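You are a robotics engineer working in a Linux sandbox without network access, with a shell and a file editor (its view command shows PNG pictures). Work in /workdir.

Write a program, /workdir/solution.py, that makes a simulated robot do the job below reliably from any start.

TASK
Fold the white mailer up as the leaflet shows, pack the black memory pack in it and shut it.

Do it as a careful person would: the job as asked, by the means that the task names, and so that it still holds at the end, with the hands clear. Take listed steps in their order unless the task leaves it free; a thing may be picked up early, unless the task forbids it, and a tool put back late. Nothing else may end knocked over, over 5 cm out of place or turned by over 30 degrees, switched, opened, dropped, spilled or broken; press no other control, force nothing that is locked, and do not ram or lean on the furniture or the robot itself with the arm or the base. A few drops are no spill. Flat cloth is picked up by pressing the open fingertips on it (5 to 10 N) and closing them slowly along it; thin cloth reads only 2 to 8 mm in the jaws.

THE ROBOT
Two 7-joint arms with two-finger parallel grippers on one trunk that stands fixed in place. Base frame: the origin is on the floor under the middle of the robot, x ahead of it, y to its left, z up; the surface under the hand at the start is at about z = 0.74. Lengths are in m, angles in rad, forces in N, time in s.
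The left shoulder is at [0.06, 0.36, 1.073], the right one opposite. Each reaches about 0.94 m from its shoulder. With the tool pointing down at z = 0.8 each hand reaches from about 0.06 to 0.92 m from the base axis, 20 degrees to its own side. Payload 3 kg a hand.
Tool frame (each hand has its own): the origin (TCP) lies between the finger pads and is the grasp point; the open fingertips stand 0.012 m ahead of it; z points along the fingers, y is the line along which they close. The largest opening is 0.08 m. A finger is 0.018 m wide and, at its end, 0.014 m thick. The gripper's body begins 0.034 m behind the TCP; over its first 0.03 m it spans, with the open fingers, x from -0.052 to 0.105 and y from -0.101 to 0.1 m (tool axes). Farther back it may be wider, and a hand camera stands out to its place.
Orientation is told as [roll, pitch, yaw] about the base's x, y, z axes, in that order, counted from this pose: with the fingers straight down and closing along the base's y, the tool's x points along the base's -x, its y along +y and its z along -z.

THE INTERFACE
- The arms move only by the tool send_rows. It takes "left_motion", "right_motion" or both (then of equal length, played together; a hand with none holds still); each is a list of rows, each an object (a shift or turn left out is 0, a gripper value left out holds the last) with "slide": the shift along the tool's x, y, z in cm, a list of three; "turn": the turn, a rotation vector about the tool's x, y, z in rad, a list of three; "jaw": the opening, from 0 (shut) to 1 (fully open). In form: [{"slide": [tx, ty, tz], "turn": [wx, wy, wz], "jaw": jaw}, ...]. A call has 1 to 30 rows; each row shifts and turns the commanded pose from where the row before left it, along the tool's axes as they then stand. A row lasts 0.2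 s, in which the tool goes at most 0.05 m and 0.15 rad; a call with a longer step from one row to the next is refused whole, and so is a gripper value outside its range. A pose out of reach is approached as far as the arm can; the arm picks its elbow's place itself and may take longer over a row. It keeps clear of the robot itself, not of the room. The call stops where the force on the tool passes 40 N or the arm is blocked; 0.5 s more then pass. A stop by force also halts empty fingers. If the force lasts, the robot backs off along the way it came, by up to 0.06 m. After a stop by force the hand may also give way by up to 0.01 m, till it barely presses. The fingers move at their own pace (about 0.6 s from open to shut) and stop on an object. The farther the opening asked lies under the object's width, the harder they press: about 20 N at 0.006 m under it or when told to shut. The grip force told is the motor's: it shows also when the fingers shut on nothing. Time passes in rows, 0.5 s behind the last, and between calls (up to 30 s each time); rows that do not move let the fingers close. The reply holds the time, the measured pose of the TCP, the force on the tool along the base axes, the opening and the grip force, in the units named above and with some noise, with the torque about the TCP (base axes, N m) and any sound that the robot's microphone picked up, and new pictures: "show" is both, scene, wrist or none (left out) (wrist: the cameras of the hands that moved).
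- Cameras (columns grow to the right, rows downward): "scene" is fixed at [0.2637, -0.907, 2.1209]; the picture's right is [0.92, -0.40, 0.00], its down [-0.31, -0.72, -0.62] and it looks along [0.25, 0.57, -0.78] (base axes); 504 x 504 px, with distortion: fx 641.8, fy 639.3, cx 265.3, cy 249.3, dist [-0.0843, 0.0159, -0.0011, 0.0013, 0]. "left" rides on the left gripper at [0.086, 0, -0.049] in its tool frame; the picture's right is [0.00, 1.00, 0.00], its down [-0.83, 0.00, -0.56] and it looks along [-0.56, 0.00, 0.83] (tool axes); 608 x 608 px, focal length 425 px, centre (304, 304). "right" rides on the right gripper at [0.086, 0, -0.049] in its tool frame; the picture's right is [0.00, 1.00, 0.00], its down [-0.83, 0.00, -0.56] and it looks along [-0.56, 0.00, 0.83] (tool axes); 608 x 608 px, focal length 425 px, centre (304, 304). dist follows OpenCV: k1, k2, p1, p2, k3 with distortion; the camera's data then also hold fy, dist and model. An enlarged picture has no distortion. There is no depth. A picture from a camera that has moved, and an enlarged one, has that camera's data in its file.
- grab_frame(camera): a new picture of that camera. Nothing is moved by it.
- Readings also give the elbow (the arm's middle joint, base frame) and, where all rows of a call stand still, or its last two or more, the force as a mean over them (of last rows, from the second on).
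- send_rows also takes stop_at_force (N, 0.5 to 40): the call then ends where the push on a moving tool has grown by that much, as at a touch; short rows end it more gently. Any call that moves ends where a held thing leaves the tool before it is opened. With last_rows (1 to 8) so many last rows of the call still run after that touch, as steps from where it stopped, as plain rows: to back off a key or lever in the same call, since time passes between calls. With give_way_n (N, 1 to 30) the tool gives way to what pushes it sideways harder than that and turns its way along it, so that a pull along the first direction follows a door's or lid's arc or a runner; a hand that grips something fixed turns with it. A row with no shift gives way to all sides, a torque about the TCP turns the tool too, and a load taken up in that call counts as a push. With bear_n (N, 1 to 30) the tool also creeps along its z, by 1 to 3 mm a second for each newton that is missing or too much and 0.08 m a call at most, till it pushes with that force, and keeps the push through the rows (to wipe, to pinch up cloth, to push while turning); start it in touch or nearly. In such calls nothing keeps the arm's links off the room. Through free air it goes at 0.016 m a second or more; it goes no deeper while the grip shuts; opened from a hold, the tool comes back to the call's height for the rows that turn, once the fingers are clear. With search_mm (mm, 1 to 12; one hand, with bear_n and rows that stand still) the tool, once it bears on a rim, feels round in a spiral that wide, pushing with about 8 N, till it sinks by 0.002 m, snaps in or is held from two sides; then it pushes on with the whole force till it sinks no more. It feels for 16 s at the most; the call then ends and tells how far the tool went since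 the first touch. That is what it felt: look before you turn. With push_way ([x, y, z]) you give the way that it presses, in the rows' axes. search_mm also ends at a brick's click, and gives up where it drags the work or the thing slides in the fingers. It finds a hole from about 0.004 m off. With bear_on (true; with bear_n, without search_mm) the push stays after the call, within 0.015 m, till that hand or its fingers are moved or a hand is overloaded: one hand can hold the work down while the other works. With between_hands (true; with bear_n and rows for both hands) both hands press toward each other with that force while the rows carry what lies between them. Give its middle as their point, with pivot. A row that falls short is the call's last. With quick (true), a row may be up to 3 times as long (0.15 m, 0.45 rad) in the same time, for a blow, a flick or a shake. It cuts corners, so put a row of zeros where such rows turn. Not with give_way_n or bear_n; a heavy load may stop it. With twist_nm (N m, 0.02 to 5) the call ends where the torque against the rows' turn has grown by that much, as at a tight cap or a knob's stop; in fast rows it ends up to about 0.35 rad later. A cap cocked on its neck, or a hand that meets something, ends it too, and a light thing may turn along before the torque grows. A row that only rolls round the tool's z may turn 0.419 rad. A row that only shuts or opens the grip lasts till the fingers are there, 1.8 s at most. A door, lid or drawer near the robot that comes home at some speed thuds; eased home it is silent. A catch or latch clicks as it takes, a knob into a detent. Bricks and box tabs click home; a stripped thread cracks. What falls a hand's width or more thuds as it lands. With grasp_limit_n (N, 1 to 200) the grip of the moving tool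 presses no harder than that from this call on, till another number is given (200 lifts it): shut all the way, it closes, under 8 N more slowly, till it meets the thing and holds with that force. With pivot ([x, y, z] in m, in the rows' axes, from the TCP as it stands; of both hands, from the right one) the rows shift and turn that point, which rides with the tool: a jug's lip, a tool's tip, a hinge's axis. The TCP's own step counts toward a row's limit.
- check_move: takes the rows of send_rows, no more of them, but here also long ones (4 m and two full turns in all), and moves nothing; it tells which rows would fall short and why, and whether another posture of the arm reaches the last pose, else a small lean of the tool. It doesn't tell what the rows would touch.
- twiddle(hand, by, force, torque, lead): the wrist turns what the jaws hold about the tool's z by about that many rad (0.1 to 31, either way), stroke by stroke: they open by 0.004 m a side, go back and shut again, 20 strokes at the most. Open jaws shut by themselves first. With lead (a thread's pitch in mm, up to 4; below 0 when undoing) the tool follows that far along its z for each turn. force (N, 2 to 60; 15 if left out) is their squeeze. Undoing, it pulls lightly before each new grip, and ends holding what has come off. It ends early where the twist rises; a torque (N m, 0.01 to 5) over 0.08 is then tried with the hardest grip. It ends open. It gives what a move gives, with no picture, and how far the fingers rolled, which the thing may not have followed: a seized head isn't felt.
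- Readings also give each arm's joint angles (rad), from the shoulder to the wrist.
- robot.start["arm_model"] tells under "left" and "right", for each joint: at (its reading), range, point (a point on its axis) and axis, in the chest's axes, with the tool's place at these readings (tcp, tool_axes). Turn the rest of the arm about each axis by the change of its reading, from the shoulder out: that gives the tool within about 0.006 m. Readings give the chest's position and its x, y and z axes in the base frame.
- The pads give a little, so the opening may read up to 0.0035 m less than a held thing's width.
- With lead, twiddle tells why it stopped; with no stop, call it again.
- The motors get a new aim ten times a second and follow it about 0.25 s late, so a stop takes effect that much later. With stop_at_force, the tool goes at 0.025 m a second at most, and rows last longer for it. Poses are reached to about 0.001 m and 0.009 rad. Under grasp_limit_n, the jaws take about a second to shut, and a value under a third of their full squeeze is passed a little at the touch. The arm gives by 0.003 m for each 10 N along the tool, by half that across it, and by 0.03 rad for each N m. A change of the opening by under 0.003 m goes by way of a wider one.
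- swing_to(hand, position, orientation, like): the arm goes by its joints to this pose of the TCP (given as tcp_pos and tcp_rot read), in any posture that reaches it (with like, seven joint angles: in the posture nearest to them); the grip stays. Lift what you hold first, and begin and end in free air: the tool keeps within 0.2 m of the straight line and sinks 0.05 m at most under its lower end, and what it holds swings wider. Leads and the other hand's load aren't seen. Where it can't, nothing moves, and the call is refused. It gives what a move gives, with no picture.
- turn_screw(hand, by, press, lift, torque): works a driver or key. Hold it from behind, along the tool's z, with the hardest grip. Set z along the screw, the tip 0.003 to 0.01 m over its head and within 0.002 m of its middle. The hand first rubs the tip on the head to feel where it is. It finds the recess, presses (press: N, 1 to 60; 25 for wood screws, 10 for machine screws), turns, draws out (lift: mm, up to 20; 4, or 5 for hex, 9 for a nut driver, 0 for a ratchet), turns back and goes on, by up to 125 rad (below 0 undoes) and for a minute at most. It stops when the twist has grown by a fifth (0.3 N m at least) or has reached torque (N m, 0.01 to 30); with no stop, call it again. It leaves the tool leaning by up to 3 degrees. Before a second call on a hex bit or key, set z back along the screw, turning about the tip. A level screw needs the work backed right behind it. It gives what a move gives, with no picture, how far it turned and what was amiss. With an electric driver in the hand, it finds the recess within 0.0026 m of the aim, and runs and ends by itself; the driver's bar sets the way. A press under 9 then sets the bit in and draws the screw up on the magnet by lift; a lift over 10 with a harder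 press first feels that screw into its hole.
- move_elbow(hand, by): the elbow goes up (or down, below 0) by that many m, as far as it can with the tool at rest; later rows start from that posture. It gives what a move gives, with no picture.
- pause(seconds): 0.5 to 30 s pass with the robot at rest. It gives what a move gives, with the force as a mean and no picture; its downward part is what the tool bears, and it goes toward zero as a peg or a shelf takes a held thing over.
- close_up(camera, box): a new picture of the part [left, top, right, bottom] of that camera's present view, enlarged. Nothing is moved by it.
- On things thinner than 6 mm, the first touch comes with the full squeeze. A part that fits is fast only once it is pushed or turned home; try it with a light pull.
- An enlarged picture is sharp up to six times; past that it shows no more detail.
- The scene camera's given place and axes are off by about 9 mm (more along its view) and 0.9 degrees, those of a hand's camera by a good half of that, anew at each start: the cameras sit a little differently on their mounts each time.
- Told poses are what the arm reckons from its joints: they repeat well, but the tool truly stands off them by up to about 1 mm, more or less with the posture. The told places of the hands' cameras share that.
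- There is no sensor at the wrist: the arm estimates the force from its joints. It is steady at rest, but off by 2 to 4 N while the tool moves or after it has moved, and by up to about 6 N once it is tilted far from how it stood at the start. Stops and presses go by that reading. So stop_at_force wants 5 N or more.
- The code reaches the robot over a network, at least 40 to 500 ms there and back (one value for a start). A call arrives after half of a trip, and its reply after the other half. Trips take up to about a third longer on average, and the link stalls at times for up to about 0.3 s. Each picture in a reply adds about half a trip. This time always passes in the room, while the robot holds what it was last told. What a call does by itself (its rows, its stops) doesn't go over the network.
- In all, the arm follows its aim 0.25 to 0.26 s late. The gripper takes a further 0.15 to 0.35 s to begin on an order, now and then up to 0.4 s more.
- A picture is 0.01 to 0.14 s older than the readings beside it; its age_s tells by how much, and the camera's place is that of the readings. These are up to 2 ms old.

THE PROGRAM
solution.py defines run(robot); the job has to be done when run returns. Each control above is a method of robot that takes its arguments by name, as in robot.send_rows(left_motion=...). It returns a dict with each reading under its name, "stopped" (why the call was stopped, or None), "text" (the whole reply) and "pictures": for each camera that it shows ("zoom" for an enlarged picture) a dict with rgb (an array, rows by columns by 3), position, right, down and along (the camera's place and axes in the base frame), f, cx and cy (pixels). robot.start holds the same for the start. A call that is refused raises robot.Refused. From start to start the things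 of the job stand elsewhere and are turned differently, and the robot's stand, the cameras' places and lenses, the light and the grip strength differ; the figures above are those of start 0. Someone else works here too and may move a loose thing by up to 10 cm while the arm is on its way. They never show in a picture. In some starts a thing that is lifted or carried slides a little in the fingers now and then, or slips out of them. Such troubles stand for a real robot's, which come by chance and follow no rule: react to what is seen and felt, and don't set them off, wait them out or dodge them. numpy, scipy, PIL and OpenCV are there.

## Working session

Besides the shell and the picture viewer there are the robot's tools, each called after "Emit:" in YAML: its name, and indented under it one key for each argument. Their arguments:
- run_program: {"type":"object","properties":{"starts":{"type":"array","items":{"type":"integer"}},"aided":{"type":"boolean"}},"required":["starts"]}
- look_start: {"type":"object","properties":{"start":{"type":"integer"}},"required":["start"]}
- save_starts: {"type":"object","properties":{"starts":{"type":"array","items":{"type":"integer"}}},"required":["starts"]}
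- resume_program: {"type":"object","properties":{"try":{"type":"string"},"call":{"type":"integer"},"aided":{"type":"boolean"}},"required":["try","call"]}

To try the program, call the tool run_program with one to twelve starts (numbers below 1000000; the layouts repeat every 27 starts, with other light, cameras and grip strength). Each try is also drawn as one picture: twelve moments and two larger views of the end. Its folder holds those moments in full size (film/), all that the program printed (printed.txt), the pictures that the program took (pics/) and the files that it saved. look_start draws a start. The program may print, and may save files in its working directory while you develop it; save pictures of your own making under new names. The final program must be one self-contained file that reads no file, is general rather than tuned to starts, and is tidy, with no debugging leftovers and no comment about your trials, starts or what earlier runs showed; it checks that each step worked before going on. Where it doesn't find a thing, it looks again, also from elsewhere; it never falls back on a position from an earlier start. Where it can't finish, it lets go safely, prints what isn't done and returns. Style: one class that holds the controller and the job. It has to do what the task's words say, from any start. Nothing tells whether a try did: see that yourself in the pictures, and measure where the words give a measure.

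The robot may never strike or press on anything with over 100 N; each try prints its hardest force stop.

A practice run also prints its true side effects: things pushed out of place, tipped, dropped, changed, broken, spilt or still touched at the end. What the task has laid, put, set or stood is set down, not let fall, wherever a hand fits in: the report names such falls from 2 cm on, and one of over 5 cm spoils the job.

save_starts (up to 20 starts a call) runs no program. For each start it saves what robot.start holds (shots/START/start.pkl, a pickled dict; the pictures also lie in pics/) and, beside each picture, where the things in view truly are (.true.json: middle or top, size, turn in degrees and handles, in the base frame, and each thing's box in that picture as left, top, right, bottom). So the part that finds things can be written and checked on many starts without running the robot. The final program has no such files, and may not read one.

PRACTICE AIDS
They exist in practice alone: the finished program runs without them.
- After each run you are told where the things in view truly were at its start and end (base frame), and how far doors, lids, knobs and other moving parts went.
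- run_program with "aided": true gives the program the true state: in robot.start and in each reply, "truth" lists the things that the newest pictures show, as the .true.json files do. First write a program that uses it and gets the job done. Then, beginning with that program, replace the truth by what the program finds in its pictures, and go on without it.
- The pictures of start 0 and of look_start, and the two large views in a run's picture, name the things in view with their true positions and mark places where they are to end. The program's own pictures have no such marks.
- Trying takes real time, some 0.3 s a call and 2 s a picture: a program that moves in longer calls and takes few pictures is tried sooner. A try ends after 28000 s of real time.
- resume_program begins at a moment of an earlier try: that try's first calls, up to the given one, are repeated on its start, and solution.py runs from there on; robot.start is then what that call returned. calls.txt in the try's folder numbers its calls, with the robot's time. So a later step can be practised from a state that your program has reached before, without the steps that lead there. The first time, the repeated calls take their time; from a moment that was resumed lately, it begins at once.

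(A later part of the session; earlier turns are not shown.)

Emit:
run_program:
  starts: [0,4,22,26]
  aided: true

```text
start 0: the program ran to its end; ended at 7464 s after 4068 calls; force stops 1723, the hardest at 50 N; side effects: none; picture: runs/041_start0/film.png
truly, at the start (base frame, m): white mailer middle [0.645, 0.003, 0.741], turned 93.0 degrees; black memory pack middle [0.607, 0.264, 0.753], turned 13.0 degrees; white mailer inside top [0.641, 0.003, 0.743], turned 93.0 degrees; white mailer left lid wing middle [0.485, -0.107, 0.741], turned to 0.0 degrees (shut 90.0, open 0.0); microswitch middle [0.595, 0.378, 0.745], turned -97.0 degrees; microswitch middle [0.646, 0.378, 0.745], turned -93.0 degrees; white mailer left back ear middle [0.569, -0.116, 0.741], turned to 0.0 degrees (shut 90.0, open 0.0); steel stick middle [0.713, 0.436, 0.784], turned -90.0 degrees; microswitch middle [0.594, 0.446, 0.745], turned -86.0 degrees; white dust washer middle [0.713, 0.362, 0.746], turned 90.0 degrees; microswitch middle [0.646, 0.446, 0.745], turned -81.0 degrees; white mailer lid middle [0.481, -0.005, 0.741], turned to -0.0 degrees (shut 90.0, open 0.0); white mailer back wall middle [0.562, -0.001, 0.741], turned to -0.0 degrees (shut 90.0, open 0.0); white mailer right inner wall middle [0.636, 0.182, 0.741], turned to 0.0 degrees (shut 90.0, open 0.0); white mailer left outer wall middle [0.651, -0.117, 0.741], turned to -0.0 degrees (shut 90.0, open 0.0); white mailer left wall top middle [0.653, -0.147, 0.741], turned to 0.0 degrees (shut 90.0, open 0.0)
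truly, at the end (base frame, m): white mailer middle [0.602, 0.113, 0.741], turned 172.0 degrees; black memory pack middle [0.625, 0.113, 0.756], turned -96.0 degrees; white mailer tuck flap middle [0.61, 0.169, 0.863], turned to 12.2 degrees (shut 90.0, open 0.0); white mailer right lid wing middle [0.52, 0.125, 0.809], turned to 89.1 degrees (shut 90.0, open 0.0); white mailer lid middle [0.6, 0.102, 0.825], turned to 57.1 degrees (shut 90.0, open 0.0); white mailer right inner wall middle [0.494, 0.129, 0.799], turned to 57.8 degrees (shut 90.0, open 0.0); white mailer right wall top middle [0.472, 0.132, 0.782], turned to 45.9 degrees (shut 90.0, open 0.0); white mailer right front ear middle [0.515, 0.162, 0.77], turned to 83.7 degrees (shut 90.0, open 0.0); white mailer left lid wing middle [0.672, 0.102, 0.812], turned to 125.8 degrees (shut 90.0, open 0.0); white mailer front wall middle [0.61, 0.173, 0.767], turned to 82.0 degrees (shut 90.0, open 0.0); white mailer right back ear middle [0.506, 0.095, 0.767], turned to 85.5 degrees (shut 90.0, open 0.0); white mailer right outer wall middle [0.491, 0.129, 0.76], turned to 44.7 degrees (shut 90.0, open 0.0); white mailer left inner wall middle [0.673, 0.103, 0.785], turned to 72.2 degrees (shut 90.0, open 0.0); white mailer back wall middle [0.594, 0.057, 0.768], turned to 89.4 degrees (shut 90.0, open 0.0); white mailer left wall top middle [0.698, 0.099, 0.796], turned to 55.6 degrees (shut 90.0, open 0.0); white mailer left front ear middle [0.697, 0.135, 0.77], turned to 88.1 degrees (shut 90.0, open 0.0)
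truly, parts that move: white mailer left lid wing turns from 90 (shut) to 0 (open) degrees: 0 at the start, 0 to 159.1 on the way, 125.8 at the end; white mailer left back ear turns from 90 (shut) to 0 (open) degrees: 0 at the start, -28.4 to 141.5 on the way, 89.1 at the end; white mailer lid turns from 90 (shut) to 0 (open) degrees: -0 at the start, -3.4 to 97.1 on the way, 57.1 at the end; white mailer back wall turns from 90 (shut) to 0 (open) degrees: -0 at the start, -0.1 to 148.4 on the way, 89.4 at the end; white mailer right inner wall turns from 90 (shut) to 0 (open) degrees: 0 at the start, 0 to 107 on the way, 57.8 at the end; white mailer left outer wall turns from 90 (shut) to 0 (open) degrees: -0 at the start, -2.8 to 90.6 on the way, 83.4 at the end; white mailer left wall top turns from 90 (shut) to 0 (open) degrees: 0 at the start, -0.5 to 90.4 on the way, 55.6 at the end; white mailer right back ear turns from 90 (shut) to 0 (open) degrees: 0 at the start, -28.4 to 143.2 on the way, 85.5 at the end

start 4: the program ran to its end; ended at 1175 s after 585 calls; force stops 1, the hardest at 40 N; side effects: none; picture: runs/041_start4/film.png
truly, at the start (base frame, m): white mailer middle [0.509, -0.034, 0.741], turned -86.0 degrees; black memory pack middle [0.559, 0.238, 0.753], turned 174.0 degrees; white mailer inside top [0.513, -0.034, 0.743], turned -86.0 degrees; steel stick middle [0.563, 0.436, 0.784], turned -90.0 degrees; white dust washer middle [0.563, 0.362, 0.746], turned 90.0 degrees; red ball knob middle [0.639, 0.43, 0.758], turned 90.0 degrees; white mailer right outer wall middle [0.516, -0.154, 0.741], turned to -0.0 degrees (shut 90.0, open 0.0); pink stick holder middle [0.563, 0.436, 0.747], turned -90.0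 degrees; microswitch middle [0.496, 0.378, 0.745], turned -93.0 degrees; white mailer right wall top middle [0.518, -0.184, 0.741], turned to 0.0 degrees (shut 90.0, open 0.0); white mailer right back ear middle [0.598, -0.143, 0.741], turned to 0.0 degrees (shut 90.0, open 0.0); white mailer right inner wall middle [0.52, -0.213, 0.741], turned to 0.0 degrees (shut 90.0, open 0.0); white mailer right front ear middle [0.435, -0.154, 0.741], turned to -0.0 degrees (shut 90.0, open 0.0); microswitch middle [0.496, 0.446, 0.745], turned -81.0 degrees; white mailer back wall middle [0.592, -0.029, 0.741], turned to -0.0 degrees (shut 90.0, open 0.0); white mailer front wall middle [0.426, -0.039, 0.741], turned to 0.0 degrees (shut 90.0, open 0.0)
truly, at the end (base frame, m): white mailer middle [0.547, 0.133, 0.741], turned -180.0 degrees; black memory pack middle [0.546, 0.122, 0.756], turned 90.0 degrees; white mailer tuck flap middle [0.547, 0.184, 0.866], turned to -5.9 degrees (shut 90.0, open 0.0); white mailer lid middle [0.547, 0.119, 0.823], turned to 62.8 degrees (shut 90.0, open 0.0); white mailer right lid wing middle [0.466, 0.13, 0.807], turned to 91.8 degrees (shut 90.0, open 0.0); white mailer right wall top middle [0.457, 0.132, 0.795], turned to 85.8 degrees (shut 90.0, open 0.0); white mailer left lid wing middle [0.629, 0.13, 0.807], turned to 92.2 degrees (shut 90.0, open 0.0); white mailer front wall middle [0.547, 0.192, 0.768], turned to 83.7 degrees (shut 90.0, open 0.0); white mailer right front ear middle [0.457, 0.167, 0.769], turned to 89.4 degrees (shut 90.0, open 0.0); white mailer right inner wall middle [0.461, 0.132, 0.769], turned to 93.4 degrees (shut 90.0, open 0.0); white mailer left wall top middle [0.638, 0.133, 0.795], turned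 to 84.9 degrees (shut 90.0, open 0.0); white mailer right outer wall middle [0.454, 0.132, 0.768], turned to 89.4 degrees (shut 90.0, open 0.0); white mailer left front ear middle [0.637, 0.168, 0.769], turned to 89.4 degrees (shut 90.0, open 0.0); white mailer back wall middle [0.548, 0.074, 0.768], turned to 85.7 degrees (shut 90.0, open 0.0); white mailer left inner wall middle [0.634, 0.133, 0.769], turned to 94.3 degrees (shut 90.0, open 0.0); white mailer left outer wall middle [0.641, 0.133, 0.768], turned to 89.4 degrees (shut 90.0, open 0.0)
truly, parts that move: white mailer right outer wall turns from 90 (shut) to 0 (open) degrees: -0 at the start, -0 to 90.5 on the way, 89.4 at the end; white mailer right wall top turns from 90 (shut) to 0 (open) degrees: 0 at the start, 0 to 96.1 on the way, 85.8 at the end; white mailer right back ear turns from 90 (shut) to 0 (open) degrees: 0 at the start, -30.5 to 142.5 on the way, 89.4 at the end; white mailer right inner wall turns from 90 (shut) to 0 (open) degrees: 0 at the start, 0 to 107.3 on the way, 93.4 at the end; white mailer right front ear turns from 90 (shut) to 0 (open) degrees: -0 at the start, -14.7 to 147.2 on the way, 89.4 at the end; white mailer back wall turns from 90 (shut) to 0 (open) degrees: -0 at the start, -0 to 148.9 on the way, 85.7 at the end; white mailer front wall turns from 90 (shut) to 0 (open) degrees: 0 at the start, -0.1 to 141.7 on the way, 83.7 at the end; white mailer left inner wall turns from 90 (shut) to 0 (open) degrees: 0 at the start, 0 to 108 on the way, 94.3 at the end

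start 22: the program ran to its end; ended at 993 s after 533 calls; force stops 84, the hardest at 51 N; side effects: none; picture: runs/041_start22/film.png
truly, at the start (base frame, m): white mailer middle [0.597, -0.253, 0.742], turned -150.0 degrees; black memory pack middle [0.535, 0.048, 0.753], turned -29.0 degrees; white mailer inside top [0.599, -0.256, 0.743], turned -150.0 degrees; white mailer right inner wall middle [0.442, -0.343, 0.742], turned to -0.0 degrees (shut 90.0, open 0.0); white mailer right wall top middle [0.467, -0.328, 0.742], turned to -0.0 degrees (shut 90.0, open 0.0); white mailer right outer wall middle [0.493, -0.313, 0.742], turned to -0.0 degrees (shut 90.0, open 0.0); white mailer right back ear middle [0.539, -0.381, 0.742], turned to -0.0 degrees (shut 90.0, open 0.0); white mailer right front ear middle [0.457, -0.24, 0.742], turned to -0.0 degrees (shut 90.0, open 0.0); white mailer left front ear middle [0.656, -0.125, 0.742], turned to -0.0 degrees (shut 90.0, open 0.0); grey cloth tray middle [0.44, -0.592, 0.753], turned -90.0 degrees; microswitch middle [0.546, 0.278, 0.745], turned -93.0 degrees; white mailer front wall middle [0.556, -0.181, 0.742], turned to 0.0 degrees (shut 90.0, open 0.0); white mailer right lid wing middle [0.592, -0.447, 0.742], turned to -0.0 degrees (shut 90.0, open 0.0); microswitch middle [0.495, 0.278, 0.745], turned -97.0 degrees; white dust washer middle [0.613, 0.262, 0.746], turned 90.0 degrees; white mailer back wall middle [0.639, -0.325, 0.742], turned to 0.1 degrees (shut 90.0, open 0.0)
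truly, at the end (base frame, m): white mailer middle [0.537, -0.167, 0.741], turned -90.0 degrees; black memory pack middle [0.622, 0.169, 0.753], turned -1.0 degrees; white mailer inside top [0.541, -0.167, 0.743], turned -90.0 degrees; white mailer tuck flap middle [0.622, -0.166, 0.925], turned to 0.7 degrees (shut 90.0, open 0.0); white mailer right lid wing middle [0.611, -0.268, 0.849], turned to 0.1 degrees (shut 90.0, open 0.0); white mailer left lid wing middle [0.61, -0.065, 0.849], turned to -0.7 degrees (shut 90.0, open 0.0); white mailer left inner wall middle [0.537, -0.038, 0.784], turned to 43.0 degrees (shut 90.0, open 0.0); white mailer lid middle [0.61, -0.166, 0.848], turned to -0.3 degrees (shut 90.0, open 0.0); white mailer right front ear middle [0.503, -0.258, 0.769], turned to 87.0 degrees (shut 90.0, open 0.0); white mailer left front ear middle [0.503, -0.075, 0.769], turned to 85.9 degrees (shut 90.0, open 0.0); white mailer right back ear middle [0.574, -0.26, 0.77], turned to 81.6 degrees (shut 90.0, open 0.0); white mailer left wall top middle [0.537, -0.022, 0.761], turned to 67.4 degrees (shut 90.0, open 0.0); white mailer left back ear middle [0.573, -0.074, 0.77], turned to 84.3 degrees (shut 90.0, open 0.0); white mailer left outer wall middle [0.537, -0.048, 0.749], turned to 17.0 degrees (shut 90.0, open 0.0); white mailer right wall top middle [0.538, -0.316, 0.742], turned to -0.1 degrees (shut 90.0, open 0.0); white mailer right outer wall middle [0.538, -0.287, 0.742], turned to 0.7 degrees (shut 90.0, open 0.0)
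truly, parts that move: white mailer right inner wall turns from 90 (shut) to 0 (open) degrees: -0 at the start, -0 to -0 on the way, -0 at the end; white mailer right wall top turns from 90 (shut) to 0 (open) degrees: -0 at the start, -0.1 to -0 on the way, -0.1 at the end; white mailer right outer wall turns from 90 (shut) to 0 (open) degrees: -0 at the start, -0 to 1 on the way, 0.7 at the end; white mailer right back ear turns from 90 (shut) to 0 (open) degrees: -0 at the start, -28.5 to 143.4 on the way, 81.6 at the end; white mailer right front ear turns from 90 (shut) to 0 (open) degrees: -0 at the start, -18.1 to 149.9 on the way, 87 at the end; white mailer left front ear turns from 90 (shut) to 0 (open) degrees: -0 at the start, -18.1 to 149.7 on the way, 85.9 at the end; white mailer front wall turns from 90 (shut) to 0 (open) degrees: 0 at the start, 0 to 142.7 on the way, 85 at the end; white mailer right lid wing turns from 90 (shut) to 0 (open) degrees: -0 at the start, -0 to 0.2 on the way, 0.1 at the end

start 26: the program ran to its end; ended at 1016 s after 445 calls; force stops 0; side effects: none; picture: runs/041_start26/film.png
truly, at the start (base frame, m): white mailer middle [0.594, -0.12, 0.741], turned -178.0 degrees; black memory pack middle [0.563, 0.139, 0.753], turned 50.0 degrees; white mailer inside top [0.594, -0.124, 0.743], turned -178.0 degrees; microswitch middle [0.545, 0.227, 0.745], turned -97.0 degrees; white mailer right back ear middle [0.482, -0.206, 0.741], turned to 0.0 degrees (shut 90.0, open 0.0); microswitch middle [0.596, 0.227, 0.745], turned -93.0 degrees; white mailer right lid wing middle [0.499, -0.289, 0.741], turned to 0.0 degrees (shut 90.0, open 0.0); microswitch middle [0.544, 0.296, 0.745], turned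 -86.0 degrees; white mailer back wall middle [0.597, -0.203, 0.741], turned to -0.0 degrees (shut 90.0, open 0.0); white mailer lid middle [0.6, -0.284, 0.741], turned to -0.0 degrees (shut 90.0, open 0.0); white mailer right outer wall middle [0.474, -0.124, 0.741], turned to -0.0 degrees (shut 90.0, open 0.0); microswitch middle [0.596, 0.296, 0.745], turned -81.0 degrees; steel stick middle [0.663, 0.286, 0.784], turned -90.0 degrees; white mailer right wall top middle [0.444, -0.126, 0.741], turned to -0.0 degrees (shut 90.0, open 0.0); white dust washer middle [0.663, 0.212, 0.746], turned 90.0 degrees; white mailer right inner wall middle [0.415, -0.127, 0.741], turned to -0.0 degrees (shut 90.0, open 0.0)
truly, at the end (base frame, m): white mailer lid middle [0.553, -0.196, 0.793], turned to 90.5 degrees (shut 90.0, open 0.0); white mailer right wall top middle [0.463, -0.196, 0.794], turned to 91.2 degrees (shut 90.0, open 0.0); white mailer front wall middle [0.553, -0.139, 0.768], turned to 89.0 degrees (shut 90.0, open 0.0); white mailer tuck flap middle [0.553, -0.142, 0.768], turned to 89.1 degrees (shut 90.0, open 0.0); white mailer back wall middle [0.553, -0.252, 0.768], turned to 91.4 degrees (shut 90.0, open 0.0); white mailer right lid wing middle [0.472, -0.196, 0.773], turned to 93.7 degrees (shut 90.0, open 0.0); white mailer right inner wall middle [0.467, -0.196, 0.768], turned to 88.0 degrees (shut 90.0, open 0.0); white mailer left wall top middle [0.643, -0.196, 0.795], turned to 88.6 degrees (shut 90.0, open 0.0); white mailer right outer wall middle [0.46, -0.196, 0.768], turned to 89.5 degrees (shut 90.0, open 0.0); white mailer left lid wing middle [0.635, -0.195, 0.773], turned to 90.5 degrees (shut 90.0, open 0.0); white mailer left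 inner wall middle [0.64, -0.196, 0.769], turned to 90.6 degrees (shut 90.0, open 0.0); white mailer left outer wall middle [0.647, -0.196, 0.768], turned to 89.5 degrees (shut 90.0, open 0.0); grey cloth tray middle [0.49, -0.642, 0.753], turned -90.0 degrees; microswitch middle [0.545, 0.227, 0.745], turned -97.0 degrees; microswitch middle [0.596, 0.227, 0.745], turned -93.0 degrees; white dust washer middle [0.663, 0.212, 0.746], turned 90.0 degrees
truly, parts that move: white mailer right back ear turns from 90 (shut) to 0 (open) degrees: 0 at the start, -28.2 to 140.2 on the way, 89.5 at the end; white mailer right lid wing turns from 90 (shut) to 0 (open) degrees: 0 at the start, 0 to 161.5 on the way, 93.7 at the end; white mailer back wall turns from 90 (shut) to 0 (open) degrees: -0 at the start, -0.1 to 148.3 on the way, 91.4 at the end; white mailer lid turns from 90 (shut) to 0 (open) degrees: -0 at the start, -5.4 to 91 on the way, 90.5 at the end; white mailer right outer wall turns from 90 (shut) to 0 (open) degrees: -0 at the start, -0.4 to 90.5 on the way, 89.5 at the end; white mailer right wall top turns from 90 (shut) to 0 (open) degrees: -0 at the start, -0.4 to 96.6 on the way, 91.2 at the end; white mailer right inner wall turns from 90 (shut) to 0 (open) degrees: -0 at the start, -0 to 100.7 on the way, 88 at the end; white mailer left lid wing turns from 90 (shut) to 0 (open) degrees: 0 at the start, 0 to 159.5 on the way, 90.5 at the end
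```

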